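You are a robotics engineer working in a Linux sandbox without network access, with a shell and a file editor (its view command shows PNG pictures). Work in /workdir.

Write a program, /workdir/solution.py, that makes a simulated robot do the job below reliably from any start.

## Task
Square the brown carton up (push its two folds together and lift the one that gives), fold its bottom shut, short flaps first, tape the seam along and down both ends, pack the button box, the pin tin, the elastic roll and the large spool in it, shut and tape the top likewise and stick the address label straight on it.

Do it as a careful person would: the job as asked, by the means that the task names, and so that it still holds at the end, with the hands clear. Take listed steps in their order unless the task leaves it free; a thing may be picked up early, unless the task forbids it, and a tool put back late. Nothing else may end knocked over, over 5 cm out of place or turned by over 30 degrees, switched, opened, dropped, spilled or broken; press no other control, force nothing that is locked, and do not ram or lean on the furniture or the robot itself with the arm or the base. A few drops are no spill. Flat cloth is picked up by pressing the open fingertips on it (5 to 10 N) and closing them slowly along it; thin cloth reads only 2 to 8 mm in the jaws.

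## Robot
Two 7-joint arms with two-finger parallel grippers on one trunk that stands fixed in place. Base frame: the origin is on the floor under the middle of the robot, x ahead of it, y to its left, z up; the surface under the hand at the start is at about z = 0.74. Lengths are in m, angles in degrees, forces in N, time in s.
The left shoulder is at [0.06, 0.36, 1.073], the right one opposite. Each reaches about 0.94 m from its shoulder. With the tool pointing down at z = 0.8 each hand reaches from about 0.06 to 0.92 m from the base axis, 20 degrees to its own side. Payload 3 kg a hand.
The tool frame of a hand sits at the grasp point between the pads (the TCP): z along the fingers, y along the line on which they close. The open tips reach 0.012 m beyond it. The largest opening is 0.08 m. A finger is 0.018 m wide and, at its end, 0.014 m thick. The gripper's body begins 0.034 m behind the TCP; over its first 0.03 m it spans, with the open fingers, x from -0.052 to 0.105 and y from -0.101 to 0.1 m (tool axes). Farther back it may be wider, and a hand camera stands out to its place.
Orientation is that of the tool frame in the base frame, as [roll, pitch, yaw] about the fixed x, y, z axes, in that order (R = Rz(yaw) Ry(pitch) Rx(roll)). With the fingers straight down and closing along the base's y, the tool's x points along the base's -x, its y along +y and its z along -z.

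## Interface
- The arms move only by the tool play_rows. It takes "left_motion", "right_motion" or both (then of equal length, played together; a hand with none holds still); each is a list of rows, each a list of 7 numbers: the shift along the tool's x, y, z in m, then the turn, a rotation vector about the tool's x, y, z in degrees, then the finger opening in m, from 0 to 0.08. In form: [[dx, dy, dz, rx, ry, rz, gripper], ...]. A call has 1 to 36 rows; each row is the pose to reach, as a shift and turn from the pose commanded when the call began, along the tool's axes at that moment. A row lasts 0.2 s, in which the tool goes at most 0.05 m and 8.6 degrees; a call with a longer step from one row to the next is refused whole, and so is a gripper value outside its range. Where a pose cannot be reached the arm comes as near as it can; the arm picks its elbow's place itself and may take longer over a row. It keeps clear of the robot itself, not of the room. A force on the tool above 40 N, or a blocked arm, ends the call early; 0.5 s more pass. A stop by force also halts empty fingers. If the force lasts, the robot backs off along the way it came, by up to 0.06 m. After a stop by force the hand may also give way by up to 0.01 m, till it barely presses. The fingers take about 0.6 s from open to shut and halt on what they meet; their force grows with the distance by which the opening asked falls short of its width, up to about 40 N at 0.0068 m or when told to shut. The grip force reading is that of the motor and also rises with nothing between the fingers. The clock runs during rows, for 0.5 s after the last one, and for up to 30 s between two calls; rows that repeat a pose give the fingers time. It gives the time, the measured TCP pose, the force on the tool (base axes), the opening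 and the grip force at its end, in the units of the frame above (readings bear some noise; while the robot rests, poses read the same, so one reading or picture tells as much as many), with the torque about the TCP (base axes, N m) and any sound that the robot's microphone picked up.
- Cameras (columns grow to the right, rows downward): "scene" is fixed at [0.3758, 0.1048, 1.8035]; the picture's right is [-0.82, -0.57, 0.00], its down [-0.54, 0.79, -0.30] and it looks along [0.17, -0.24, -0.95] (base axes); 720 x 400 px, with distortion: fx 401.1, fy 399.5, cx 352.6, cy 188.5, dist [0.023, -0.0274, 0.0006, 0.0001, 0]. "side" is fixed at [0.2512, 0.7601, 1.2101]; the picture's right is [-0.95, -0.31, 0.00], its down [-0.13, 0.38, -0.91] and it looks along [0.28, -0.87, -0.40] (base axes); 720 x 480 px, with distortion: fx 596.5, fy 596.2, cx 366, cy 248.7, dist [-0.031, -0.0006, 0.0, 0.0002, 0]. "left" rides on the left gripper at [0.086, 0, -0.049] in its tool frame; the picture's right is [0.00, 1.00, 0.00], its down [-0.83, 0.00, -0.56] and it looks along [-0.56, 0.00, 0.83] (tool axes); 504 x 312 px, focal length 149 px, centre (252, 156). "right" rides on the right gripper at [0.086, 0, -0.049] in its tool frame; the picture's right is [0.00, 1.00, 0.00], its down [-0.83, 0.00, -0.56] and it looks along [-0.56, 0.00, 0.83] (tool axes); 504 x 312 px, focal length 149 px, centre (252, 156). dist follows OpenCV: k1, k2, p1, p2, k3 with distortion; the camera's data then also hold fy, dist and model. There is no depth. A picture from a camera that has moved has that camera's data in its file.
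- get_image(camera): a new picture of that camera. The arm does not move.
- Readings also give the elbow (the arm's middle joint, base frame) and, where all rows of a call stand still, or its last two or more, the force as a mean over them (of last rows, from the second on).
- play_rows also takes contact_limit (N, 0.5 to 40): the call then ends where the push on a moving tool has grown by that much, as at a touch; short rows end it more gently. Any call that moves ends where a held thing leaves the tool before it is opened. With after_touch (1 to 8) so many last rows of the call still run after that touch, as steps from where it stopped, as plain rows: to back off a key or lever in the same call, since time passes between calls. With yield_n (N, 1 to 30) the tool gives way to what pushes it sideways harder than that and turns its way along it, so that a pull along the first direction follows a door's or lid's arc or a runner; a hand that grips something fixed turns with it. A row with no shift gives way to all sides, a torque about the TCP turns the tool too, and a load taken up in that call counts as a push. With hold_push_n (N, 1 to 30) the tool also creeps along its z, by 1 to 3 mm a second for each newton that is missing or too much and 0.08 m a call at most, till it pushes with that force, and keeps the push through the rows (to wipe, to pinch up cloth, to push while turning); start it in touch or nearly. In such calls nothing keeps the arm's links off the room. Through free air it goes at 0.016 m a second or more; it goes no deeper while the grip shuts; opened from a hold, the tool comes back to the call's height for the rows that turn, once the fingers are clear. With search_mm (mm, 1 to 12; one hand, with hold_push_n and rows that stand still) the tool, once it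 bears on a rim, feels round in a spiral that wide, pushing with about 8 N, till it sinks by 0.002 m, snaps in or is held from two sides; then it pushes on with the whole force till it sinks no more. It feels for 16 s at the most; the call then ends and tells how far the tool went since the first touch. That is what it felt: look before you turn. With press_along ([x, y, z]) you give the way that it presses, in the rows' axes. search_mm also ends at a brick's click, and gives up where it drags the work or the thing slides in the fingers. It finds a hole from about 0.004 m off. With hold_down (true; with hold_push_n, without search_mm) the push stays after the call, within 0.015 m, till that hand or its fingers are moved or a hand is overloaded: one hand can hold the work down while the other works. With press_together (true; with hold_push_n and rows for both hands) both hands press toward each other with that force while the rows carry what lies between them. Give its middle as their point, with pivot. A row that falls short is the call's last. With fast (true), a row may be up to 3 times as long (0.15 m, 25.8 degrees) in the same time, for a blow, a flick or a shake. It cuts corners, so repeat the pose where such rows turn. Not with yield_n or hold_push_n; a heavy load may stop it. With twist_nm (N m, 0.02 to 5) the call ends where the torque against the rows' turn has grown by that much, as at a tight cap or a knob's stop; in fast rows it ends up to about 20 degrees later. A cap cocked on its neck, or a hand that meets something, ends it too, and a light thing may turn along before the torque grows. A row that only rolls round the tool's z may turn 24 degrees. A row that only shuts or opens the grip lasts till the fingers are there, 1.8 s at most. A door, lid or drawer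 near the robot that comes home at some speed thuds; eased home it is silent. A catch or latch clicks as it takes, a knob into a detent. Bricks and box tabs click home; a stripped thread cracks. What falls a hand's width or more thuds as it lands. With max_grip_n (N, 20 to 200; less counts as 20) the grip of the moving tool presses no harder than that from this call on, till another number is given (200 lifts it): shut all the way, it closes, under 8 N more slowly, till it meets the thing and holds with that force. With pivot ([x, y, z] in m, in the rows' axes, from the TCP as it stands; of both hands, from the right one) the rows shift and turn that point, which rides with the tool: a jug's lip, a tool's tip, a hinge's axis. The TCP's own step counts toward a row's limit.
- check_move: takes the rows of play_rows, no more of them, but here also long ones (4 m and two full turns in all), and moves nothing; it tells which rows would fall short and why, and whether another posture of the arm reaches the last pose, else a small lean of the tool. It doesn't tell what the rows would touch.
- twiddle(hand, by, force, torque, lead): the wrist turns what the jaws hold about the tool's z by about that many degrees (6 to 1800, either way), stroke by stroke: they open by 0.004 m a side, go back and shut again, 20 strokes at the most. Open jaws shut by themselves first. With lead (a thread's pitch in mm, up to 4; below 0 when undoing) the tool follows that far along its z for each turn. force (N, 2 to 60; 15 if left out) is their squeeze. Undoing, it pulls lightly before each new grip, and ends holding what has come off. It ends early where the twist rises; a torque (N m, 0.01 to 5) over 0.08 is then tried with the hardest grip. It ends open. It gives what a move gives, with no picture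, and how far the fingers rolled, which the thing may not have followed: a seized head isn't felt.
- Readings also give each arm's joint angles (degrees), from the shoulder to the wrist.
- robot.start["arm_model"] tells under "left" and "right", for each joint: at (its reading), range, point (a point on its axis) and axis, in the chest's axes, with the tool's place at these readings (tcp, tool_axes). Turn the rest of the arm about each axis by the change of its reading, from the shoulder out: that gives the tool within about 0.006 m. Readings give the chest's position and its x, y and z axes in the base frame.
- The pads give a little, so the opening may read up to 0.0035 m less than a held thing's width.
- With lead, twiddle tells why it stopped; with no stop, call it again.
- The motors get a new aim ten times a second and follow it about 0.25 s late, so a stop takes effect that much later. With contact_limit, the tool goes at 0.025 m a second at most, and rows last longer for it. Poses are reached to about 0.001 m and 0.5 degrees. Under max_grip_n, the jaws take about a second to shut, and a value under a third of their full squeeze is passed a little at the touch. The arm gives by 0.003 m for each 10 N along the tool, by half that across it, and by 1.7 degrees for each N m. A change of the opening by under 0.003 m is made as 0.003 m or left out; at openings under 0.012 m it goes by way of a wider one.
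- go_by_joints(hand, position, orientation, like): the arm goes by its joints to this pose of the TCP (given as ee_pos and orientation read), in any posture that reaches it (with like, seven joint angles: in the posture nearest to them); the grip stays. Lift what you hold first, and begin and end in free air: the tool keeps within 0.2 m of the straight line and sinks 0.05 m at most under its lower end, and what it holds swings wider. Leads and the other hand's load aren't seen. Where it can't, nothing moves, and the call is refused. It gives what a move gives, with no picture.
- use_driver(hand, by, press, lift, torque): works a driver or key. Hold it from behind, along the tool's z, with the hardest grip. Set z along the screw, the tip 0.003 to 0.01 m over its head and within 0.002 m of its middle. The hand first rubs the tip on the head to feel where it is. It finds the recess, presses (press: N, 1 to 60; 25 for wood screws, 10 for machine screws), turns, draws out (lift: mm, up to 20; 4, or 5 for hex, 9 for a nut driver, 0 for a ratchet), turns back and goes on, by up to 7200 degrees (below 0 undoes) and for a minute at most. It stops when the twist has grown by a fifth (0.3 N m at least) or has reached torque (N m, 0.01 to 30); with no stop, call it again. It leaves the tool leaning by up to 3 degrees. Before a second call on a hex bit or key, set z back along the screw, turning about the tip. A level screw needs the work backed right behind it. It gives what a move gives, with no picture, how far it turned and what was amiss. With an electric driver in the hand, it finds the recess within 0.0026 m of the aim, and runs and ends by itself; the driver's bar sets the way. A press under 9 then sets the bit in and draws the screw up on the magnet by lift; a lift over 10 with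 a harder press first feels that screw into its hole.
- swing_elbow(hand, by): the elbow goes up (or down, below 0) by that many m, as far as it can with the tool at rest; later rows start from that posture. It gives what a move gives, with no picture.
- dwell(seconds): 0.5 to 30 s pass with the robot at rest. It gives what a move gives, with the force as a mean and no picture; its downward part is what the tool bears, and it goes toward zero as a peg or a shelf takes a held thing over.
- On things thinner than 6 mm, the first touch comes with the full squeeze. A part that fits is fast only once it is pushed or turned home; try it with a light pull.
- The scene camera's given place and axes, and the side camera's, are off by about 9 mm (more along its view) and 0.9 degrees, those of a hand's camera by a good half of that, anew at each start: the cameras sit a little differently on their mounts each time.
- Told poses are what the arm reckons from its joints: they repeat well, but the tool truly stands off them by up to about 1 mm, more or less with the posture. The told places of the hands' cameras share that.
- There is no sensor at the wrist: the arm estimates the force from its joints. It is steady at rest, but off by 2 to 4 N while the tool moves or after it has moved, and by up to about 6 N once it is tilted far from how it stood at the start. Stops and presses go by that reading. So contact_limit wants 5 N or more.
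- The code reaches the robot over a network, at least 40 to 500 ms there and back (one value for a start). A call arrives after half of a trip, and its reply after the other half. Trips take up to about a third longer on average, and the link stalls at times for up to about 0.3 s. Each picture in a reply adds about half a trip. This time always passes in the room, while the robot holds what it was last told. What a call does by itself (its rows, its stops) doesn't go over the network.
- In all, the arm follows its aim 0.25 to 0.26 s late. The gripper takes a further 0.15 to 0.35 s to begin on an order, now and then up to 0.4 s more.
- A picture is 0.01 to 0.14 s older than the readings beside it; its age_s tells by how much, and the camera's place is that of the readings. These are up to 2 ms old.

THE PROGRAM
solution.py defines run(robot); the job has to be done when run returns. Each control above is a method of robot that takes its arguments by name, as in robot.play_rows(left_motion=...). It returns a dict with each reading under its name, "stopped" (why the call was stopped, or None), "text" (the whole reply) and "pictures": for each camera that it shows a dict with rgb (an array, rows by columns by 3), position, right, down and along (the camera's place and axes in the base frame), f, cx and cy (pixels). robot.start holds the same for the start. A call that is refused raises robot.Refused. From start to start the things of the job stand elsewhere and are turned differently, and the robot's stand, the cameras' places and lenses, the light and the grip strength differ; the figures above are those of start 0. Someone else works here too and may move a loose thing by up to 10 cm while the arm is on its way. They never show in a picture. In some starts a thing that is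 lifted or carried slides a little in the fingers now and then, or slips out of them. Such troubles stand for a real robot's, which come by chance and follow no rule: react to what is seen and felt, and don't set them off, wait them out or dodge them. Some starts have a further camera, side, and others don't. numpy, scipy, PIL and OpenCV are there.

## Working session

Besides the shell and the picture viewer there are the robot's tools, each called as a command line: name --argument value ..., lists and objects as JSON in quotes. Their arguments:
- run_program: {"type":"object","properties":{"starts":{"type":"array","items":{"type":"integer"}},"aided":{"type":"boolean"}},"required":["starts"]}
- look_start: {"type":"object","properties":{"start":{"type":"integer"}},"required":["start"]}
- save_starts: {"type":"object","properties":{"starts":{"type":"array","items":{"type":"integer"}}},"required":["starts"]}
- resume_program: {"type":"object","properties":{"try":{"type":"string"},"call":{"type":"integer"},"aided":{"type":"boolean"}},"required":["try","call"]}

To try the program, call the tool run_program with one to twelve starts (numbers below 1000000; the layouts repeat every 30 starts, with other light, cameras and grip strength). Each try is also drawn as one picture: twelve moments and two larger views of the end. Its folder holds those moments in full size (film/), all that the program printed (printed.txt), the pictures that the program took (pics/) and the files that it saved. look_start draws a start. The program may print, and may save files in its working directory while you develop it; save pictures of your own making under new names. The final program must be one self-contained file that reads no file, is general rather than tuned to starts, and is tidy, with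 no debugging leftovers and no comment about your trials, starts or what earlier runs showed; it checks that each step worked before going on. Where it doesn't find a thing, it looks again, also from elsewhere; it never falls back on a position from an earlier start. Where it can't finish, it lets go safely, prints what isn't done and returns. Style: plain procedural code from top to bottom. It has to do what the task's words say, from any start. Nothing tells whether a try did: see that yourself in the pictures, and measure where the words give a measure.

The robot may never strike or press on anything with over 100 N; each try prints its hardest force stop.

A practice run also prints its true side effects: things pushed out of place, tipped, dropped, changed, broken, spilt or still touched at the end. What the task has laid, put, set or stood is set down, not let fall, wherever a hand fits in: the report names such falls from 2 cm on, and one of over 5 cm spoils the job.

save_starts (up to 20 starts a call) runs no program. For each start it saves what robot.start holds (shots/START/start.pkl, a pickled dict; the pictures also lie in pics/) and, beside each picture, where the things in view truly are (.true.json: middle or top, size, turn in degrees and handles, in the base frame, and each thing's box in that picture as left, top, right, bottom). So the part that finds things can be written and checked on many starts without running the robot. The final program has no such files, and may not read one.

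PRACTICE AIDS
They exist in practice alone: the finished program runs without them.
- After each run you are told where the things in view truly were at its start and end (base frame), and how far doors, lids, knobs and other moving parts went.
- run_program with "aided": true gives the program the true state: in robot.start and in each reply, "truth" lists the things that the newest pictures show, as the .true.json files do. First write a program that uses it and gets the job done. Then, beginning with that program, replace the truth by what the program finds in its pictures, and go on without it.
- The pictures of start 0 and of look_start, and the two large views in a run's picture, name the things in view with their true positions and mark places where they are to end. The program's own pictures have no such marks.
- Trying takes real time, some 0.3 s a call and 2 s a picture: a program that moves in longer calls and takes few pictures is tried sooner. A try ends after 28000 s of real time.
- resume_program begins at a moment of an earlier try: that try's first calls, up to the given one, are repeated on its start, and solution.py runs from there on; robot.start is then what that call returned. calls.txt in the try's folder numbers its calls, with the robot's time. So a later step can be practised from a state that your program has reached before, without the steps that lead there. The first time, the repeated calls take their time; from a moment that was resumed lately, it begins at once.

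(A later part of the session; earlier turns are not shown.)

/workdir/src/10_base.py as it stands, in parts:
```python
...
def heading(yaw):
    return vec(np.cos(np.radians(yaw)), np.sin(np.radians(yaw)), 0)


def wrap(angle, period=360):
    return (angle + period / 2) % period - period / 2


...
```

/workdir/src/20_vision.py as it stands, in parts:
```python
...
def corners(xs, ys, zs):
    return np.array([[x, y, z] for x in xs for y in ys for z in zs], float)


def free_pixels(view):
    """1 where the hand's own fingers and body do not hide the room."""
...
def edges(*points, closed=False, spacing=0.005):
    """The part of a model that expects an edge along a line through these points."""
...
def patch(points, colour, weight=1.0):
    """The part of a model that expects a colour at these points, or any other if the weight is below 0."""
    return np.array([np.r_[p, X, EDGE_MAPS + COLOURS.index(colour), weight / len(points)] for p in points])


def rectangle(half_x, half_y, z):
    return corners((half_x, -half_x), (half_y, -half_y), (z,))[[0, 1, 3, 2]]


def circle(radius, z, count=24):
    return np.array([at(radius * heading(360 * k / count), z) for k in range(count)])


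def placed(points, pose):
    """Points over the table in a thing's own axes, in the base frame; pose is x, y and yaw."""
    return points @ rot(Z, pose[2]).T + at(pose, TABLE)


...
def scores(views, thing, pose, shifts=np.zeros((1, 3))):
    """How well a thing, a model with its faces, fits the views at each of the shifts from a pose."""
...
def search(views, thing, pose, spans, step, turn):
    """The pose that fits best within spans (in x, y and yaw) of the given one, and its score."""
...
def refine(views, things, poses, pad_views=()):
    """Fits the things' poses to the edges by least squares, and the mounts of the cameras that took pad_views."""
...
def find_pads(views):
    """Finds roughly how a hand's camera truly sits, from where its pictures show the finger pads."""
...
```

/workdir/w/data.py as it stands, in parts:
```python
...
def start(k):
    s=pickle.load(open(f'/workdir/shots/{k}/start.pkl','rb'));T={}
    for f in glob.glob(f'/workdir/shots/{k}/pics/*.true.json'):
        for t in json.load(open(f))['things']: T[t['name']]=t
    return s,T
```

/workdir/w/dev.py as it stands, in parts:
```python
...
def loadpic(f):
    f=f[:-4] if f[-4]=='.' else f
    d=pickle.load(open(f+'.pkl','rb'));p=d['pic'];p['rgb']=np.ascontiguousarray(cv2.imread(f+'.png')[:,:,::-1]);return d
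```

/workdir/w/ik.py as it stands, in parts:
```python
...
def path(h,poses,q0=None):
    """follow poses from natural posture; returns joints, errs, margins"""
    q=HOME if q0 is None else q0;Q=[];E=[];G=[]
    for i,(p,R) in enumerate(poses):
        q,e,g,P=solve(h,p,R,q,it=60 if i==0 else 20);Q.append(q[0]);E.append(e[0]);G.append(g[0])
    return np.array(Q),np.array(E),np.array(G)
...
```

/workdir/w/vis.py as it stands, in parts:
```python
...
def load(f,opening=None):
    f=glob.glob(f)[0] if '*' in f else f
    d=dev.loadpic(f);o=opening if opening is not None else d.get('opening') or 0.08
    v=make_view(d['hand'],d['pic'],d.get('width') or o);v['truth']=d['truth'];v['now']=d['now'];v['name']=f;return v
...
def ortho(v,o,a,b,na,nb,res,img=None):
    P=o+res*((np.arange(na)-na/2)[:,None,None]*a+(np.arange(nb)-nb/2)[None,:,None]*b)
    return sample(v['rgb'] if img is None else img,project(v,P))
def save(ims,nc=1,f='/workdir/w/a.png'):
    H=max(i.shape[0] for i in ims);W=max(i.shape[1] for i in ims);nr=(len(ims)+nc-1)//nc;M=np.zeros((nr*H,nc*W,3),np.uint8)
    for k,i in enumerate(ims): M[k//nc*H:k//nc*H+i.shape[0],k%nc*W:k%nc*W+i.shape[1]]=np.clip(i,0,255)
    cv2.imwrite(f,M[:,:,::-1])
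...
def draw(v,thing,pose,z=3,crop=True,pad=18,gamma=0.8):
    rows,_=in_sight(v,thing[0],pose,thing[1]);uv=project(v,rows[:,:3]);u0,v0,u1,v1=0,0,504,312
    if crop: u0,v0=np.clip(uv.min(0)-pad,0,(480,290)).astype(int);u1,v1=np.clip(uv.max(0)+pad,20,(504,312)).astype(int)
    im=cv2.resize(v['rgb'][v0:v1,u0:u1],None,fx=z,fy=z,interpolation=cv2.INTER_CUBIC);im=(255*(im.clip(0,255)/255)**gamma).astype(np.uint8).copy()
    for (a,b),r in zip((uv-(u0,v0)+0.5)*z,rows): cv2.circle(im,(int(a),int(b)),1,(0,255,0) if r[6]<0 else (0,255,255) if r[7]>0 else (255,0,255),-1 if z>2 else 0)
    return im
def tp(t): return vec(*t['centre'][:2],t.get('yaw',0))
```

```bash
cd /workdir; cat w/dev.py w/head.py w/aid.py w/vis.py w/data.py w/mont.py
```

```text
"""dev harness: builds the program from src/, logs, saves pictures and state"""
import glob,os,pickle,sys,types,time,numpy as np,cv2
np.set_printoptions(precision=4,suppress=True,linewidth=220)
def source(): return '\n\n'.join(open(f).read().rstrip('\n')+'\n' for f in sorted(glob.glob('/workdir/src/*.py')))
def build(src=None):
    m=types.ModuleType('m');exec(compile(src or source(),'main','exec'),m.__dict__);return m
def log(*a):
    with open('log.txt','a') as f: print(*a,file=f)
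class Spy:
    def __init__(s,robot,m,verbose=True):
        s.r=robot;s.m=m;s.start=robot.start;s.Refused=robot.Refused;s.n=0;s.truth={};s.tag='';s.verbose=verbose;s.k=0;s.note(robot.start)
    def note(s,r):
        s.now={t['name']:t for t in r.get('truth',[])};s.truth.update(s.now)
    def __getattr__(s,name):
        f=getattr(s.r,name)
        def g(**kw):
            r=f(**kw);s.n+=1;s.note(r)
            fr=sys._getframe(1);names=[]
            while fr and len(names)<6:
                if fr.f_code.co_filename in('main',) or fr.f_code.co_filename.endswith('solution.py'): names.append((fr.f_code.co_name,fr.f_lineno))
                fr=fr.f_back
            names=[n for n in names if n[0] not in('move','go','shift','both','touch','wait','look','g','<listcomp>')]
            where='%s:%d'%names[0] if names else ''
            if name=='get_image':
                c=kw['camera'];p=dict(r['pictures'][c]);s.k+=1;fn='p%03d_%s_%s'%(s.n,c[0],s.tag or names[0][0])
                cv2.imwrite(fn+'.png',p.pop('rgb')[:,:,::-1]);pickle.dump(dict(pic=p,truth=dict(s.truth),now=list(s.now),hand=c,fix=s.m.S.get('fix'),opening=s.m.S['opening'].get(c),width=s.m.S['reply'].get(c+'_width'),tool=s.m.measured(c) if c in('left','right') else None,mount=s.m.S.get('mount'),keys=list(r)),open(fn+'.pkl','wb'))
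            elif 'time' in r and s.verbose:
                hs=[h for h in('left','right') if h+'_motion' in kw or kw.get('hand')==h]
                o=f"#{s.n} t={r['time']:.0f} {where} "
                for h in hs: o+=f"{h[0].upper()}{np.round(r[h+'_ee_pos'],3)} F{np.round(r[h+'_force']).astype(int)} w{r[h+'_width']*1000:.1f} j{np.round(r[h+'_joint angles']).astype(int)} e{r[h+'_elbow'][2]:.2f} "
                ex=[l for l in r['text'].split('\n') if not l.startswith(('stops so far','time','left_','right_','chest','left joints','right joints'))]
                o=' '.join(o.split())
                log(o,('!! '+' | '.join(ex)[:300]) if ex else '',tline(s))
            return r
        return g
def show(spy,tag=''): print(tag,tline(spy))
def tline(spy):
    o=[]
    for n,t in spy.now.items():
        if n=='brown carton': o.insert(0,f"C{t['centre']} {t['yaw']:.0f}/{t['tilt']}")
        elif 'now' in t and abs(t['now'])>1.5: o.append({'wall':'W','bottom':'B','top':'T'}[n.split()[3]]+n.split()[2][0]+f"={t['now']:.0f}")
    return ' '.join(o[:1]+sorted(o[1:])).replace(', ',',')
def checkpoint(spy,name):
    S=spy.m.S;t=S['reply']['time']
    pickle.dump({k:v for k,v in S.items() if k not in('robot',)}|{'_truth':spy.truth,'_n':spy.n},open(f'cp_{name}.pkl','wb'))
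    print(f'=== checkpoint {name} at call {spy.n} t={t:.1f}')
def restore(spy,path):
    d=pickle.load(open(path,'rb'));T=d.pop('_truth');T.update(spy.now);spy.truth=T;spy.n=d.pop('_n');spy.m.S.update(d);spy.m.S['robot']=spy
    if 'left_ee_pos' in spy.start:
        e=max(np.linalg.norm(np.array(spy.start[h+'_ee_pos'])-d['reply'][h+'_ee_pos']) for h in('left','right'))
        if e>0.003: raise SystemExit(f'checkpoint mismatch {e}')
def loadpic(f):
    f=f[:-4] if f[-4]=='.' else f
    d=pickle.load(open(f+'.pkl','rb'));p=d['pic'];p['rgb']=np.ascontiguousarray(cv2.imread(f+'.png')[:,:,::-1]);return d
import sys;sys.path.insert(0,'/workdir/w')
import dev,aid
m=dev.build();globals().update({k:v for k,v in m.__dict__.items() if k[:2]!='__'})
def setup(robot,cp=None):
    global spy
    spy=dev.Spy(robot,m)
    if cp: dev.restore(spy,'/workdir/runs/'+cp)
    else: begin(spy)
    return spy
def shot(tag,*hs):
    spy.tag=tag
    o=[spy.get_image(camera=h)['pictures'][h] for h in hs];spy.tag='';return o
def W(): 
    w=[t['now'] for n,t in spy.now.items() if n.endswith('wall') and 'now' in t];return min(min(x,180-x) for x in w) if w else None
def adopt(robot,cp,n,openings):
    """resume between checkpoints"""
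    global spy
    import pickle
    spy=dev.Spy(robot,m);d=pickle.load(open('/workdir/runs/'+cp,'rb'));T=d.pop('_truth');T.update(spy.now);spy.truth=T;spy.n=n;S.update(d);begin(spy);S['opening']=dict(zip(HANDS,openings));return spy
import numpy as np
def layout(m,spy):
    T=spy.truth;S=m.S
    S['edge']=0.395+round((T['grey cardigan']['centre'][0]-0.745)/0.05)*0.05
    g=T['red tape gun'];a=m.heading(g['yaw']);b=m.heading(g['yaw']+90)
    S['right_limit']=(np.array(g['centre'])+0.035*a+0.008*b)[1]+0.055
    ys=[]
    for n in('notions board','label feeder'):
        t=T[n];ys+=[(np.array(t['centre'])+i*t['size'][0]/2*m.heading(t['yaw'])+j*t['size'][1]/2*m.heading(t['yaw']+90))[1] for i in(1,-1) for j in(1,-1)]
    S['left_limit']=min(ys)
def flat(m,spy):
    t=spy.truth['brown carton'];return np.array(t['centre'])+0.07*m.heading(t['yaw']),t['yaw']+90
def box(m,spy):
    """middle of the walls, yaw of the length"""
    t=spy.truth['brown carton'];i=spy.truth['brown carton inside'];c=np.array(t['centre']);d=np.array(i['top'])-c
    return c,d,t['yaw'],t['tilt']
def tube(m,spy):
    t=spy.truth['brown carton'];return np.array(t['centre']),m.wrap(t['yaw']+90,180)
def standing(m,spy,near):
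    t=spy.truth['brown carton'];return np.array(spy.truth['brown carton inside']['top']),near+m.wrap(t['yaw']-near,180)
def gun(m,spy):
    g=spy.truth['red tape gun'];m.S['gun']=(np.array(g['centre']),g['yaw'])
def walls(m,spy):
    """middle of the walls from the front wall and the carton's middle axis"""
    T=spy.now
    for a,b in(('left wall','right wall'),):
        if 'brown carton '+a in T and 'brown carton '+b in T: return (np.array(T['brown carton '+a]['centre'])+T['brown carton '+b]['centre'])/2
    return (np.array(T['brown carton']['centre'])+T['brown carton back wall']['centre'])/2
import sys,glob,pickle;sys.path.insert(0,'/workdir/w')
from head import *
import data
S['mount']={h:np.zeros(6) for h in HANDS}
MO=vec(0.086,0,-0.049)
def tool_of(p):
    A=np.array([p[k] for k in('right','down','along')]).T
    c,s=0.8271,0.5620
    M=np.array([[0,1,0],[-c,0,-s],[-s,0,c]]).T
    R=A@M.T;return np.array(p['position'])-R@MO,R
def load(f,opening=None):
    f=glob.glob(f)[0] if '*' in f else f
    d=dev.loadpic(f);o=opening if opening is not None else d.get('opening') or 0.08
    v=make_view(d['hand'],d['pic'],d.get('width') or o);v['truth']=d['truth'];v['now']=d['now'];v['name']=f;return v
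def startview(k,h):
    s,T=data.start(k);v=make_view(h,s['pictures'][h],0.08);v['truth']=T;return v
def ortho(v,o,a,b,na,nb,res,img=None):
    P=o+res*((np.arange(na)-na/2)[:,None,None]*a+(np.arange(nb)-nb/2)[None,:,None]*b)
    return sample(v['rgb'] if img is None else img,project(v,P))
def save(ims,nc=1,f='/workdir/w/a.png'):
    H=max(i.shape[0] for i in ims);W=max(i.shape[1] for i in ims);nr=(len(ims)+nc-1)//nc;M=np.zeros((nr*H,nc*W,3),np.uint8)
    for k,i in enumerate(ims): M[k//nc*H:k//nc*H+i.shape[0],k%nc*W:k%nc*W+i.shape[1]]=np.clip(i,0,255)
    cv2.imwrite(f,M[:,:,::-1])
def classes(v):
    col=np.array([[150,90,40],[220,220,120],[255,0,0],[255,140,0],[0,80,255],[255,255,0],[255,255,255],[40,40,40]],float)
    c=v['maps'][EDGE_MAPS:];o=col[c.argmax(0)];o[c.max(0)<0]=(110,130,130);return o*(0.5+0.5*v['free'][...,None])

def draw(v,thing,pose,z=3,crop=True,pad=18,gamma=0.8):
    rows,_=in_sight(v,thing[0],pose,thing[1]);uv=project(v,rows[:,:3]);u0,v0,u1,v1=0,0,504,312
    if crop: u0,v0=np.clip(uv.min(0)-pad,0,(480,290)).astype(int);u1,v1=np.clip(uv.max(0)+pad,20,(504,312)).astype(int)
    im=cv2.resize(v['rgb'][v0:v1,u0:u1],None,fx=z,fy=z,interpolation=cv2.INTER_CUBIC);im=(255*(im.clip(0,255)/255)**gamma).astype(np.uint8).copy()
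    for (a,b),r in zip((uv-(u0,v0)+0.5)*z,rows): cv2.circle(im,(int(a),int(b)),1,(0,255,0) if r[6]<0 else (0,255,255) if r[7]>0 else (255,0,255),-1 if z>2 else 0)
    return im
def tp(t): return vec(*t['centre'][:2],t.get('yaw',0))
import json,pickle,glob,numpy as np,cv2,sys
sys.path.insert(0,'/workdir/w');import dev
def start(k):
    s=pickle.load(open(f'/workdir/shots/{k}/start.pkl','rb'));T={}
    for f in glob.glob(f'/workdir/shots/{k}/pics/*.true.json'):
        for t in json.load(open(f))['things']: T[t['name']]=t
    return s,T
import sys,cv2,numpy as np
# usage: mont.py out ncols scale files...
out=sys.argv[1];nc=int(sys.argv[2]);sc=float(sys.argv[3])
ims=[]
for f in sys.argv[4:]:
    crop=None
    if '@' in f:
        f,c=f.split('@');crop=[int(v) for v in c.split(',')]
    import glob;f=glob.glob(f)[0];im=cv2.imread(f)
    if crop: im=im[crop[1]:crop[3],crop[0]:crop[2]]
    im=cv2.resize(im,None,fx=sc,fy=sc,interpolation=cv2.INTER_CUBIC if sc>1 else cv2.INTER_AREA)
    cv2.putText(im,f.split('/')[-1][:-4],(3,14),0,0.5,(0,255,255),1)
    ims.append(im)
H=max(i.shape[0] for i in ims);W=max(i.shape[1] for i in ims)
nr=(len(ims)+nc-1)//nc
M=np.zeros((nr*H,nc*W,3),np.uint8)
for k,i in enumerate(ims): M[k//nc*H:k//nc*H+i.shape[0],k%nc*W:k%nc*W+i.shape[1]]=i
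cv2.imwrite(out,M)
```

```bash
cd /workdir; ls runs/079_start17 runs/049_start0; python3 w/mont.py w/a.png 3 1.1 'runs/079_start17/p*l_wide.png' 'runs/079_start17/p*r_wide.png' 'runs/079_start17/p*l_near.png' 'runs/079_start17/p*l_back.png' 'runs/079_start17/p*r_back.png' 'runs/079_start17/p*r_near.png' 'runs/079_start17/p*l_turned.png' 'runs/079_start17/p*r_turned.png' 'runs/079_start17/p*l_label.png'; python3 -c "
import sys;sys.path.insert(0,'w')
import data
s,T=data.start(17)
for n,t in T.items(): print(n,{k:v for k,v in t.items() if k not in('name','box')})
"
```

```text
runs/049_start0:
calls.txt
film
film.png
p002_l_wide.pkl
p002_l_wide.png
p003_r_wide.pkl
p003_r_wide.png
p005_l_near.pkl
p005_l_near.png
p006_r_near.pkl
p006_r_near.png
p008_l_turned.pkl
p008_l_turned.png
p009_r_turned.pkl
p009_r_turned.png
p011_l_gun.pkl
p011_l_gun.png
p012_r_gun.pkl
p012_r_gun.png
p014_l_board.pkl
p014_l_board.png
p017_l_label.pkl
p017_l_label.png
pics
printed.txt
solution.py

runs/079_start17:
calls.txt
film
film.png
log.txt
p002_l_wide.pkl
p002_l_wide.png
p003_r_wide.pkl
p003_r_wide.png
p005_l_back.pkl
p005_l_back.png
p006_r_back.pkl
p006_r_back.png
p008_l_near.pkl
p008_l_near.png
p009_r_near.pkl
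p009_r_near.png
p011_l_turned.pkl
p011_l_turned.png
p012_r_turned.pkl
p012_r_turned.png
p014_l_box.pkl
p014_l_box.png
p016_l_ool.pkl
p016_l_ool.png
p018_l_label.pkl
p018_l_label.png
pics
printed.txt
solution.py
brown carton {'centre': [0.6, -0.191, 0.742], 'size': [0.2, 0.101, 0.004], 'yaw': -111.0, 'tilt': 0, 'foot_top_z': [0.74, 0.743]}
button box {'centre': [0.505, 0.238, 0.76], 'size': [0.07, 0.048, 0.024], 'yaw': -110.0, 'tilt': 0, 'foot_top_z': [0.748, 0.772]}
brown carton inside {'top': [0.558, -0.175, 0.813], 'size': [0.188, 0.128], 'yaw': -111.0}
pin tin {'centre': [0.465, 0.142, 0.758], 'size': [0.06, 0.044, 0.02], 'yaw': -118.0, 'tilt': 0, 'foot_top_z': [0.748, 0.768]}
elastic roll {'centre': [0.587, 0.204, 0.76], 'size': [0.054, 0.054, 0.024], 'yaw': -113.0, 'tilt': 0, 'foot_top_z': [0.748, 0.772]}
large spool {'centre': [0.546, 0.108, 0.776], 'size': [0.04, 0.04, 0.056], 'yaw': -113.0, 'tilt': 0, 'foot_top_z': [0.748, 0.804]}
address label {'centre': [0.708, 0.047, 0.815], 'size': [0.076, 0.114, 0.0], 'yaw': -108.0, 'tilt': 0, 'foot_top_z': [0.814, 0.816]}
brown carton back bottom flap {'centre': [0.469, -0.291, 0.751], 'handles': [[0.432, -0.311, 0.751]], 'moves': 'turns', 'axis': [-0.36, -0.93, 0.0], 'pivot': [0.502, -0.304, 0.751], 'now': 0.0, 'shut_open': [90.0, 0.0]}
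brown carton back wall {'centre': [0.549, -0.322, 0.751], 'moves': 'turns', 'axis': [-0.93, 0.36, 0.0], 'pivot': [0.513, -0.415, 0.749], 'now': 178.0, 'shut_open': [90.0, 0.0]}
brown carton front bottom flap {'centre': [0.519, -0.16, 0.742], 'handles': [[0.505, -0.12, 0.742]], 'moves': 'turns', 'axis': [0.36, 0.93, 0.0], 'pivot': [0.552, -0.173, 0.742], 'now': 0.0, 'shut_open': [90.0, 0.0]}
brown carton left bottom flap {'centre': [0.533, -0.134, 0.748], 'handles': [[0.5, -0.145, 0.749]], 'moves': 'turns', 'axis': [-0.36, -0.93, 0.03], 'pivot': [0.567, -0.146, 0.748], 'now': 0.0, 'shut_open': [90.0, 0.0]}
brown carton right bottom flap {'centre': [0.461, -0.32, 0.744], 'handles': [[0.444, -0.29, 0.743]], 'moves': 'turns', 'axis': [0.36, 0.93, -0.03], 'pivot': [0.495, -0.333, 0.744], 'now': -0.0, 'shut_open': [90.0, 0.0]}
brown carton left wall {'centre': [0.61, -0.163, 0.748], 'moves': 'turns', 'axis': [-0.93, 0.36, 0.0], 'pivot': [0.585, -0.229, 0.749], 'now': 2.0, 'shut_open': [90.0, 0.0]}
grey cardigan {'centre': [0.745, 0.309, 0.768], 'corners': [[0.67, 0.242, 0.745], [0.809, 0.224, 0.743], [0.813, 0.341, 0.748], [0.658, 0.347, 0.776]], 'top_z': 0.832, 'own_corners': [[0.753, 0.383, 0.743], [0.815, 0.23, 0.743], [0.744, 0.255, 0.745], [0.688, 0.311, 0.742]], 'lies_open': 0.16, 'neck': [0.802, 0.337, 0.742]}
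notions board {'centre': [0.526, 0.173, 0.744], 'size': [0.2, 0.17, 0.008], 'yaw': -113.0, 'tilt': 0, 'foot_top_z': [0.74, 0.748]}
brown carton back top flap {'centre': [0.63, -0.353, 0.751], 'handles': [[0.655, -0.363, 0.751]], 'moves': 'turns', 'axis': [0.36, 0.93, 0.0], 'pivot': [0.596, -0.34, 0.751], 'now': 0.0, 'shut_open': [90.0, 0.0]}
```

View /workdir/w/a.png

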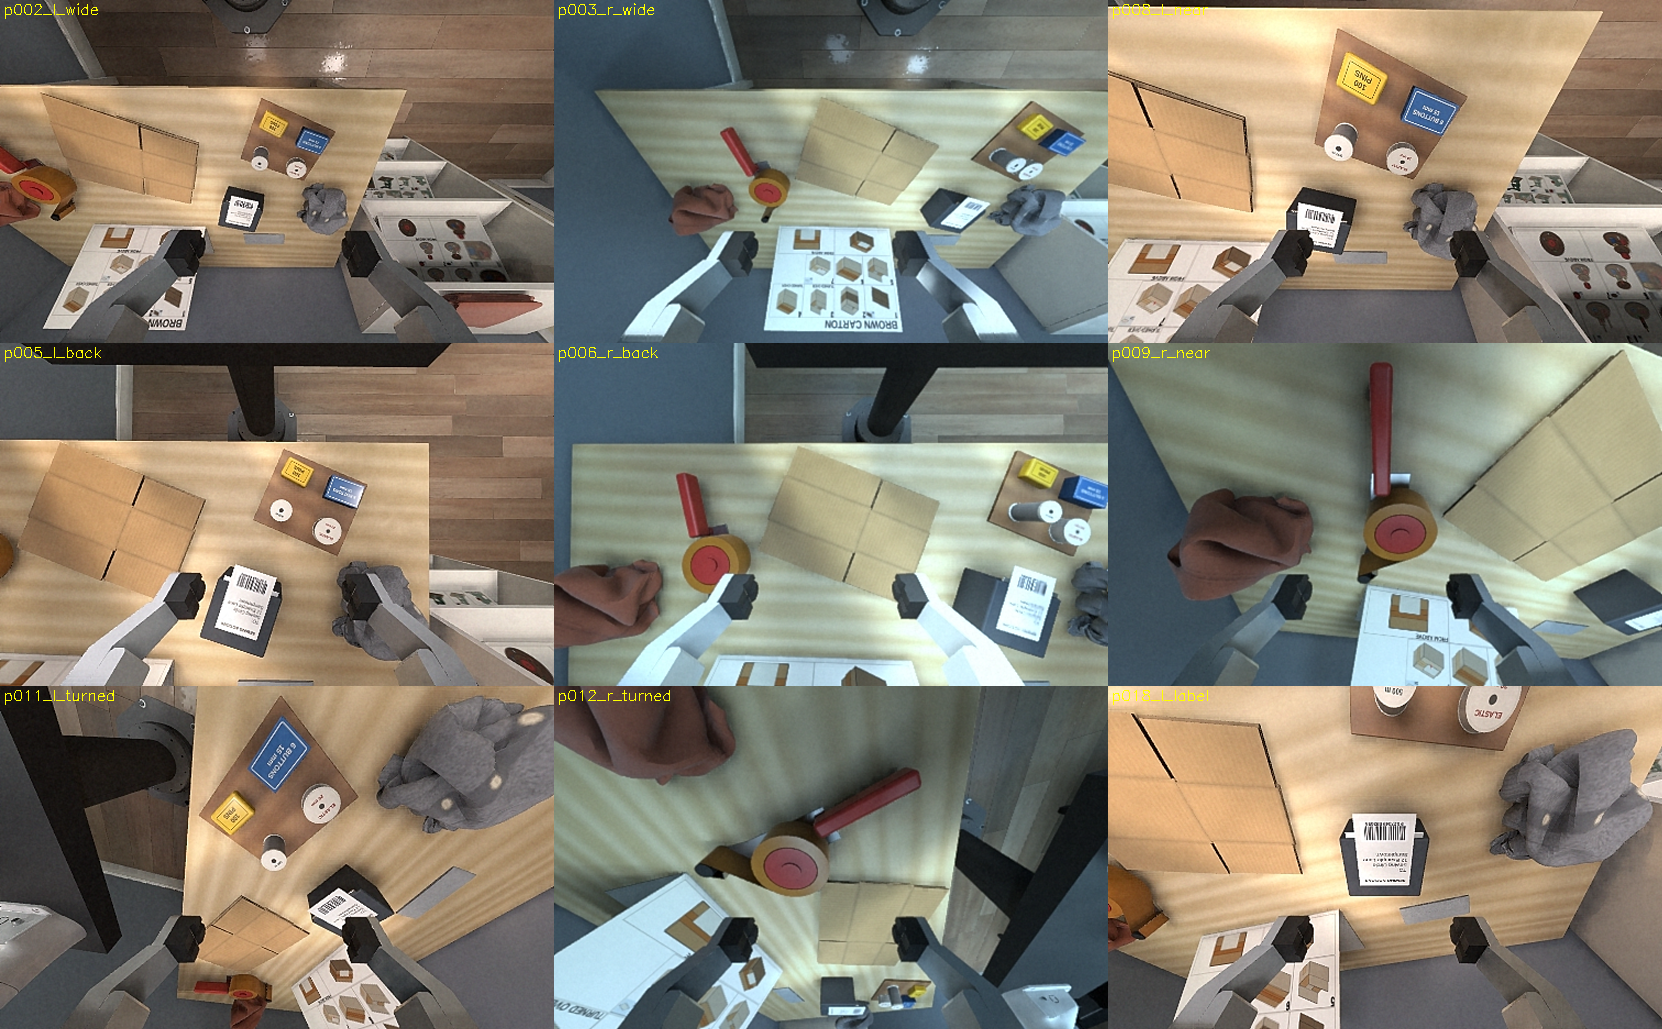

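```bash
cd /workdir; cat > src/30_things.py <<'EOF'
# ---------------------------------------------------------------- what the things look like

BOARD = 0.008                    # heights over the table
LABEL_HEIGHT = 0.075
LABEL_LONG, LABEL_SHORT = 0.114, 0.076


def grid(half_x, half_y, z, count=4):
    return corners(np.linspace(-half_x, half_x, count), np.linspace(-half_y, half_y, count), (z,))


def rim(half_x, half_y, z, count=5):
    return np.array([p for p in grid(half_x, half_y, z, count) if abs(p[0]) == half_x or abs(p[1]) == half_y])


def sides(low, high):
    """The faces between two rectangles that lie one over the other."""
    return [np.array([low[k - 1], low[k], high[k], high[k - 1]]) for k in range(4)]


def slab(half_x, half_y, z, colour, margin):
    return np.vstack([edges(*rectangle(half_x, half_y, z), closed=True, spacing=(half_x + half_y) / 14),
                      patch(grid(half_x - margin, half_y - margin, z), colour, 30),
                      patch(rim(half_x + margin, half_y + margin, z), colour, -30)])


def block(half_x, half_y, top, colour):
    low, high = rectangle(half_x, half_y, BOARD), rectangle(half_x, half_y, top)
    model = np.vstack([edges(*high, closed=True), edges(*low, closed=True),
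                       patch(grid(half_x - 0.004, half_y - 0.004, top), colour, 40),
                       patch(rim(half_x + 0.005, half_y + 0.005, top), colour, -20),
                       patch(rim(half_x + 0.005, half_y + 0.005, BOARD), colour, -20)])
    return model, [high] + sides(low, high)


def reel(radius, top):
    return np.vstack([edges(*circle(radius, top), closed=True), patch(circle(radius - 0.005, top, 12), "white", 15),
                      patch(circle(radius + 0.005, top, 12), "white", -15)]), []


def flat_carton():
    slots = [edges((side * 0.055, 0.034, 0.006), (side * 0.118, 0.034, 0.006), spacing=0.02) for side in (1, -1)]
    return slab(0.121, 0.17, 0.008, "card", 0.008), []


def tape_gun():
    hub, handle = vec(0.035, 0.008, 0), vec(-0.087, -0.0172, 0)
    return np.vstack([edges(*(hub + circle(0.037, 0.058)), closed=True),
                      edges(*(handle + rectangle(0.064, 0.0115, 0.04))[[0, 3, 2, 1]], spacing=0.008),
                      patch(hub + circle(0.028, 0.058, 12), "red", 20),
                      patch(hub + circle(0.046, 0.054, 12), "orange", 20),
                      patch(handle + grid(0.05, 0.005, 0.04), "red", 20),
                      patch(handle + rim(0.05, 0.024, 0.04, 2), "red", -10)]), []


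def label():
    feeder = vec(0.026, 0, 0) + corners(np.linspace(-0.04, 0.04, 4), (0.049, -0.049), (LABEL_HEIGHT,))
    return np.vstack([slab(LABEL_LONG / 2, LABEL_SHORT / 2, LABEL_HEIGHT, "white", 0.005), patch(feeder, "dark", 20)]), []


THINGS = {"flat carton": flat_carton(), "tape gun": tape_gun(), "label": label(),
          "board": (slab(0.1, 0.085, BOARD, "card", 0.007), []),
          "button box": block(0.035, 0.024, BOARD + 0.024, "blue"), "pin tin": block(0.03, 0.022, BOARD + 0.02, "yellow"),
          "elastic roll": reel(0.027, BOARD + 0.024), "large spool": reel(0.02, BOARD + 0.056)}


def find(views, thing, pose, spans):
    """Searches widely by colour alone, then fits the edges."""
    model, faces = thing
    size = abs(model[:, :2]).max()
    step = 0.004 + size / 20
    pose, _ = search(views, (model[model[:, 6] >= 0], faces), pose, spans, step, np.degrees(step / size))
    return fit(views, thing, pose, 0.012, min(spans[2], np.degrees(2 * step / size)))
EOF
cat > w/t1.py <<'EOF'
from vis import *
import time
TN={'tape gun':'red tape gun','label':'address label','board':'notions board'}
def truth(T,n):
    if n=='flat carton':
        t=T['brown carton'];return vec(*(np.array(t['centre'])+0.07*heading(t['yaw']))[:2],t['yaw']+90)
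    t=T.get(TN.get(n,n))
    if t is None: return None
    p=tp(t)
    if n=='label': p[2]+=90
    return p
AREA={'flat carton':(vec(0.6,-0.2,20),(0.22,0.25,90)),'tape gun':(vec(0.6,-0.5,5),(0.22,0.2,45)),'label':(vec(0.7,0.07,0),(0.2,0.2,55)),'board':(vec(0.55,0.12,0),(0.2,0.22,90)),
 'button box':(vec(0.55,0.12,0),(0.25,0.28,90)),'pin tin':(vec(0.55,0.12,0),(0.25,0.28,90)),'elastic roll':(vec(0.55,0.12,0),(0.25,0.28,0)),'large spool':(vec(0.55,0.12,0),(0.25,0.28,0))}
def err(n,p,t):
    if t is None: return '?'
    d=p-t;return '%.1f,%.1f'%(d[0]*1e3,d[1]*1e3)+('' if n in('elastic roll','large spool') else ',%.1f°'%wrap(d[2],180))
if __name__=='__main__':
  for run in sys.argv[1:]:
    S['mount']={h:np.zeros(6) for h in HANDS}
    V=[load(f) for f in sorted(glob.glob(f'/workdir/runs/{run}/p*.png'))];T=V[-1]['truth']
    first=[v for v in V if v['name'].endswith(('wide.png','back.png'))]
    for h in HANDS: find_pads([v for v in first if v['hand']==h])
    for v in V: v['free']=free_pixels(v)
    t0=time.time();P={};o=[]
    for n,th in THINGS.items():
        P[n],s=find(first,th,*AREA[n]);o.append(f'{n.split()[-1]} {err(n,P[n],truth(T,n))} s{s:.2f}')
    print(run,'coarse',' | '.join(o),'%.1fs'%(time.time()-t0));t0=time.time()
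    use=[v for v in V if v['name'].endswith(('wide.png','back.png','near.png','turned.png'))]
    pv=[[v for v in first if v['hand']==h][0] for h in HANDS]
    ps=refine(use,list(THINGS.values()),list(P.values()),pv)
    print('   joint',' | '.join(f'{n.split()[-1]} {err(n,p,truth(T,n))} s{scores(use,THINGS[n],p)[0]:.2f}' for n,p in zip(THINGS,ps)),'%.1fs'%(time.time()-t0))
    M=pickle.load(open('/workdir/w/mounts.pkl','rb'))
    for h in HANDS:
        if (run,h) in M: print('   ',h,np.round(S['mount'][h]*[1e3,1e3,1e3,57.3,57.3,57.3],1),np.round(M[run,h]*[1e3,1e3,1e3,57.3,57.3,57.3],1))
EOF
cd w; python3 t1.py 079_start10 079_start17 079_start28 049_start0 049_start1 049_start2 049_start3
```

```text
079_start10 coarse carton 3.2,2.7,0.5° s0.62 | gun 0.5,2.6,0.7° s0.56 | label 2.9,3.5,0.2° s0.74 | board -0.1,-1.0,0.6° s0.52 | box -0.8,1.1,1.6° s0.73 | tin 0.1,0.5,1.1° s0.74 | roll -0.5,2.4 s0.80 | spool 0.4,1.5 s0.82 4.7s
   joint carton 0.7,0.1,0.2° s0.63 | gun -1.7,0.9,-0.0° s0.61 | label 2.0,-0.2,-0.4° s0.77 | board 1.2,-0.4,0.0° s0.50 | box 0.8,0.2,0.2° s0.76 | tin 1.2,-0.1,0.3° s0.73 | roll 0.6,-0.3 s0.87 | spool 0.7,-0.3 s0.87 3.9s
    left [-1.4  4.4  4.5  0.1 -0.3  0.7] [-0.7  3.8  4.2  0.2 -0.5  0.6]
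    right [ 1.4 -1.5  1.3  0.3 -0.3  0.1] [ 1.4 -4.2  3.9  0.1 -0.   0.1]
079_start17 coarse carton -0.5,-3.0,-0.1° s0.59 | gun -1.1,5.0,-3.6° s0.65 | label 2.0,-1.0,0.1° s0.59 | board 2.3,-1.9,0.1° s0.54 | box 295.3,-358.0,-69.8° s0.36 | tin 1.7,-0.9,0.9° s0.72 | roll 1.7,-1.1 s0.83 | spool 2.0,-0.6 s0.81 5.1s
   joint carton 2.6,-1.6,0.4° s0.60 | gun 0.8,3.4,-4.3° s0.43 | label 2.4,0.9,0.8° s0.65 | board 1.5,-0.3,0.4° s0.55 | box 295.9,-359.2,-65.5° s0.06 | tin 1.1,-0.4,0.7° s0.76 | roll 0.9,0.2 s0.86 | spool 1.9,0.2 s0.84 4.7s
    left [ 1.7  1.3  5.  -0.1  0.2 -0.5] [-0.1  1.7  4.2  0.2  0.4 -0.3]
    right [ 3.3  0.4  2.9 -0.1  0.1 -0.3] [ 3.8  0.6  4.9  0.   0.3 -0.3]
079_start28 coarse carton -1.1,1.2,-0.1° s0.62 | gun -1.5,2.8,1.4° s0.52 | label 0.1,1.8,-0.1° s0.70 | board 0.0,1.0,-0.2° s0.50 | box -0.5,2.7,-0.5° s0.76 | tin -1.1,1.9,-0.7° s0.70 | roll -0.4,2.5 s0.82 | spool -0.4,1.8 s0.86 5.1s
   joint carton -0.4,0.4,0.0° s0.62 | gun -1.2,1.2,1.0° s0.50 | label -1.0,1.3,0.2° s0.71 | board -0.9,0.3,0.2° s0.51 | box -1.5,0.6,0.1° s0.78 | tin -1.4,0.3,0.1° s0.74 | roll -1.5,0.9 s0.86 | spool -1.3,0.7 s0.87 3.4s
    left [-1.   2.4  0.6  0.2 -0.1 -0.2] [-0.3  3.8  1.3  0.4 -0.2 -0.2]
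    right [ 4.8  1.  13.1 -0.3 -0.1 -0.2] [ 6.   2.1 13.6 -0.1 -0.2 -0.1]
049_start0 coarse carton -0.2,-2.3,1.3° s0.66 | gun 1.7,6.0,-3.9° s0.67 | label -2.8,1.0,0.4° s0.61 | board -3.0,-2.7,0.6° s0.54 | box -1.7,-2.3,1.4° s0.76 | tin -1.5,-1.9,0.3° s0.70 | roll -2.7,-2.4 s0.84 | spool -2.9,-1.6 s0.82 2.5s
   joint carton -0.2,-1.0,0.6° s0.69 | gun -0.1,7.2,-4.8° s0.64 | label -0.4,1.5,0.7° s0.65 | board -0.2,-0.2,0.4° s0.55 | box 0.5,-0.5,0.7° s0.73 | tin 0.5,-0.3,0.0° s0.63 | roll -0.4,-0.2 s0.84 | spool -0.3,-0.1 s0.81 2.8s
    left [-0.2 -2.2 -1.6 -0.2  0.1  0.1] [-0.2 -2.7 -1.6 -0.3  0.2  0.3]
    right [-1.7 -2.1  4.9  0.4 -0.1  0.5] [-0.9 -0.5  5.8  0.6 -0.1  0.5]
049_start1 coarse carton -4.7,0.3,1.2° s0.72 | gun -5.4,7.2,6.3° s0.66 | label -0.1,-1.4,-1.6° s0.67 | board -6.5,-0.2,-0.1° s0.57 | box -4.8,0.0,-0.9° s0.68 | tin -6.1,0.9,0.6° s0.65 | roll -4.0,1.2 s0.78 | spool -4.1,0.2 s0.79 2.5s
   joint carton -2.8,-0.4,0.9° s0.73 | gun -4.6,5.3,5.8° s0.69 | label -2.0,-0.5,-1.0° s0.69 | board -2.9,-0.5,-0.2° s0.59 | box -1.5,-0.6,0.1° s0.68 | tin -2.3,-0.2,0.2° s0.66 | roll -1.5,-0.1 s0.83 | spool -2.1,-0.7 s0.83 2.7s
    left [-2.8  3.9 -5.9  0.1  0.1 -0.2] [-3.1  3.7 -7.1 -0.   0.2 -0.2]
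    right [-3.6 -1.1  2.1 -0.  -0.3  0.4] [-3.2  2.   2.9  0.2 -0.3  0.5]
049_start2 coarse carton -3.3,-1.6,0.6° s0.67 | gun 0.3,2.6,3.1° s0.60 | label -6.7,1.7,0.5° s0.61 | board -6.1,-0.5,1.0° s0.57 | box -4.5,0.5,0.7° s0.62 | tin -6.9,-1.6,2.3° s0.60 | roll -2.6,-0.6 s0.73 | spool -2.9,-1.6 s0.76 2.4s
   joint carton -1.1,-1.2,0.2° s0.69 | gun 1.2,2.3,3.5° s0.59 | label -2.3,1.2,-0.1° s0.62 | board -3.8,-0.1,0.5° s0.57 | box -2.3,0.6,0.4° s0.70 | tin -2.9,-1.1,0.1° s0.67 | roll -1.5,0.1 s0.80 | spool -2.1,-0.2 s0.81 3.1s
    left [-0.3  5.1 -7.9 -0.3 -0.2  0.2] [-1.5  3.7 -8.4 -0.6  0.   0.4]
    right [-0.8 -6.2  5.7  0.1  0.2  0. ] [ 0.6 -6.2  7.   0.1  0.1  0.3]
049_start3 coarse carton -2.2,0.7,0.2° s0.64 | gun -6.1,1.9,-0.4° s0.53 | label 0.3,1.4,-0.9° s0.62 | board 0.2,0.1,-0.7° s0.58 | box 2.0,1.9,-0.0° s0.70 | tin 2.1,0.1,1.0° s0.67 | roll 1.1,1.6 s0.87 | spool 1.9,2.0 s0.79 2.6s
   joint carton -1.1,-0.3,0.4° s0.69 | gun 0.5,2.4,3.3° s0.60 | label -1.9,1.7,-0.4° s0.69 | board -1.5,0.4,-0.4° s0.56 | box -0.1,1.1,-0.1° s0.70 | tin -1.2,-0.5,0.0° s0.70 | roll -1.3,0.7 s0.88 | spool -0.7,0.9 s0.83 2.5s
    left [-0.4  1.  -4.6  0.3 -0.3 -0.3] [-0.3  0.8 -4.   0.1 -0.3 -0.2]
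    right [-3.3  4.9 -6.  -0.2  0.3 -0.4] [-2.8  5.9 -4.3 -0.1  0.3 -0.4]
```

```bash
cd /workdir/w; cat > t2.py <<'EOF'
from t1 import *
M=pickle.load(open('/workdir/w/mounts.pkl','rb'))
ims=[]
for run,tags in(('049_start0',('r_wide','r_gun','r_turned')),('049_start1',('r_wide','r_gun','r_turned')),('079_start17',('r_back','r_near','r_turned'))):
    S['mount']={h:M[run,h] for h in HANDS}
    for tag in tags:
        v=load(f'/workdir/runs/{run}/p*{tag}.png');T=load(sorted(glob.glob(f'/workdir/runs/{run}/p*.png'))[-1])['truth']
        t=truth(T,'tape gun');im=draw(v,THINGS['tape gun'],t,z=4 if tag in('r_wide','r_back') else 2.4);ims.append(im[:480,:560])
    print(T['red tape gun'])
save(ims,3)
EOF
python3 t2.py
```

```text
{'name': 'red tape gun', 'centre': [0.61, -0.52, 0.769], 'size': [0.307, 0.125, 0.058], 'yaw': 10.0, 'tilt': 0, 'foot_top_z': [0.74, 0.798], 'handles': [[0.521, -0.553, 0.769]]}
{'name': 'red tape gun', 'centre': [0.726, -0.611, 0.769], 'size': [0.307, 0.125, 0.058], 'yaw': 10.0, 'tilt': 0, 'foot_top_z': [0.74, 0.798], 'handles': [[0.637, -0.645, 0.769]]}
{'name': 'red tape gun', 'centre': [0.614, -0.544, 0.769], 'size': [0.307, 0.125, 0.058], 'yaw': 13.0, 'tilt': 0, 'foot_top_z': [0.74, 0.798], 'handles': [[0.527, -0.582, 0.769]]}
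```

View /workdir/w/a.png

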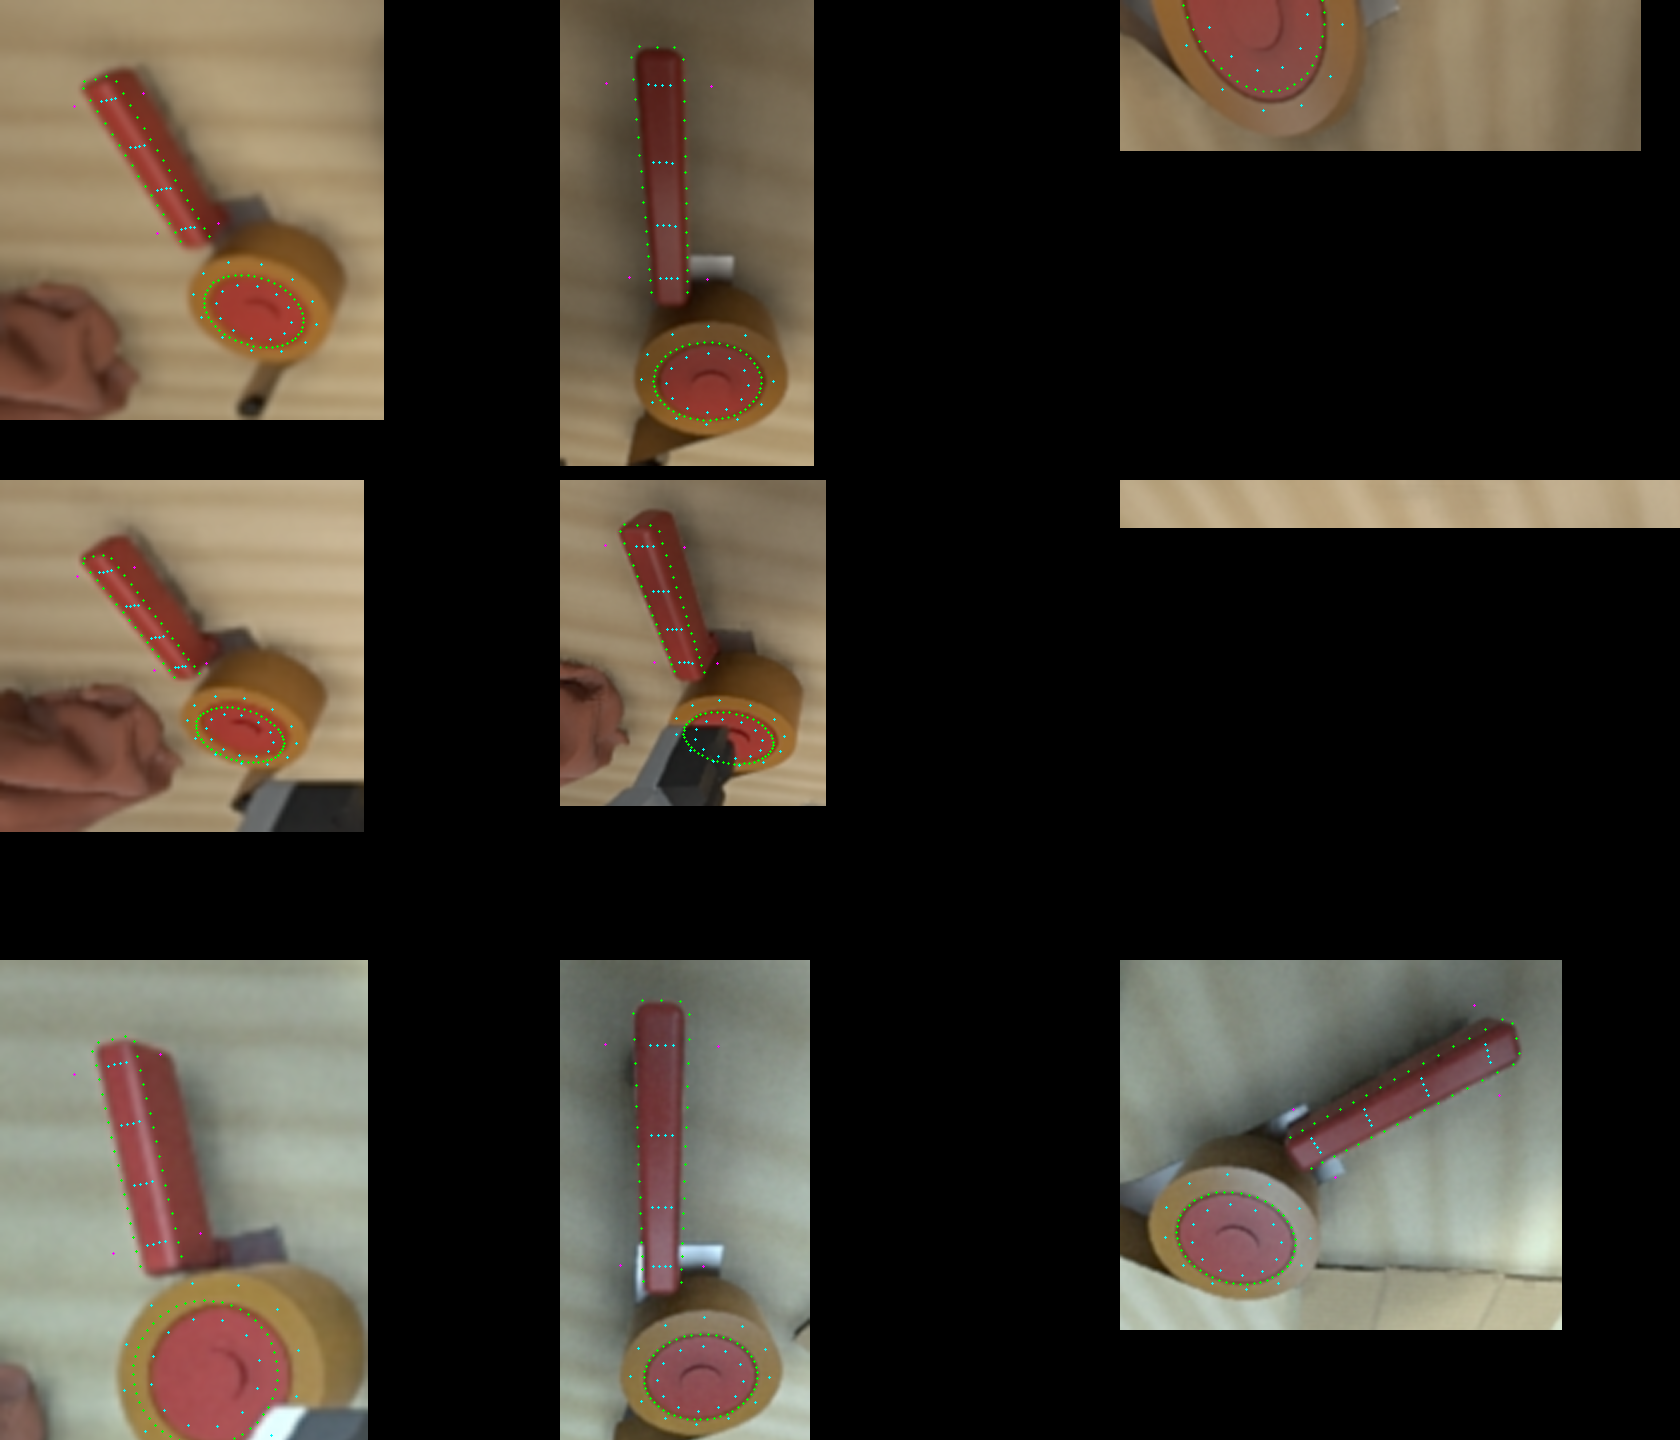

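```bash
cd /workdir/w; cat > t2.py <<'EOF'
from t1 import *
for run in('079_start17','079_start10','079_start28','049_start0','049_start1'):
  for f in sorted(glob.glob(f'/workdir/runs/{run}/p*_r_*.png')):
    d=dev.loadpic(f);g=d['truth'].get('red tape gun');print(run,f[-16:],g and (g['centre'],g['yaw']),'red tape gun' in d['now'],d['pic'].get('age_s'))
  T=data.start(int(run.split('start')[1]))[1];print(T.get('red tape gun'))
EOF
python3 t2.py; grep -i gun ../runs/079_start17/printed.txt | head
```

```text
079_start17 /p003_r_wide.png ([0.614, -0.544, 0.769], 13.0) True 0.103
079_start17 /p006_r_back.png ([0.614, -0.544, 0.769], 13.0) False 0.096
079_start17 /p009_r_near.png ([0.614, -0.544, 0.769], 13.0) True 0.09
079_start17 012_r_turned.png ([0.614, -0.544, 0.769], 13.0) True 0.093
None
079_start10 /p003_r_wide.png ([0.567, -0.443, 0.769], -11.0) True 0.132
079_start10 /p006_r_back.png ([0.567, -0.443, 0.769], -11.0) True 0.121
079_start10 /p009_r_near.png ([0.567, -0.443, 0.769], -11.0) True 0.113
079_start10 012_r_turned.png ([0.567, -0.443, 0.769], -11.0) True 0.132
None
079_start28 /p003_r_wide.png ([0.499, -0.436, 0.769], -5.0) True 0.024
079_start28 /p006_r_back.png ([0.499, -0.436, 0.769], -5.0) True 0.042
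079_start28 /p009_r_near.png ([0.499, -0.436, 0.769], -5.0) True 0.045
079_start28 012_r_turned.png ([0.499, -0.436, 0.769], -5.0) True 0.044
None
049_start0 /p003_r_wide.png None False 0.046
049_start0 /p006_r_near.png None False 0.027
049_start0 009_r_turned.png ([0.61, -0.52, 0.769], 10.0) True 0.045
049_start0 0/p012_r_gun.png ([0.61, -0.52, 0.769], 10.0) True 0.043
None
049_start1 /p003_r_wide.png None False 0.119
049_start1 /p006_r_near.png None False 0.124
049_start1 009_r_turned.png None False 0.114
049_start1 1/p012_r_gun.png ([0.726, -0.611, 0.769], 10.0) True 0.103
None
```

```bash
cd /workdir/w; cat > t2.py <<'EOF'
from t1 import *
M=pickle.load(open('/workdir/w/mounts.pkl','rb'))
ims=[]
for run in('079_start17','079_start28','049_start0','049_start2'):
    S['mount']={h:M[run,h] for h in HANDS}
    V=[load(f) for f in sorted(glob.glob(f'/workdir/runs/{run}/p*_r_*.png'))];t=truth(V[-1]['truth'],'tape gun')
    for v in V:
        o=placed(vec(0,0,0.056),t);im=ortho(v,o,-heading(t[2]),-heading(t[2]+90),340,170,0.001).astype(np.uint8).copy()
        cv2.circle(im,(85-8,170-35),37,(0,255,0),1);cv2.putText(im,v['name'][-10:-4],(2,12),0,0.4,(0,255,255),1);ims.append(im)
save(ims,8)
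EOF
python3 t2.py
```

```text
(no output)
```

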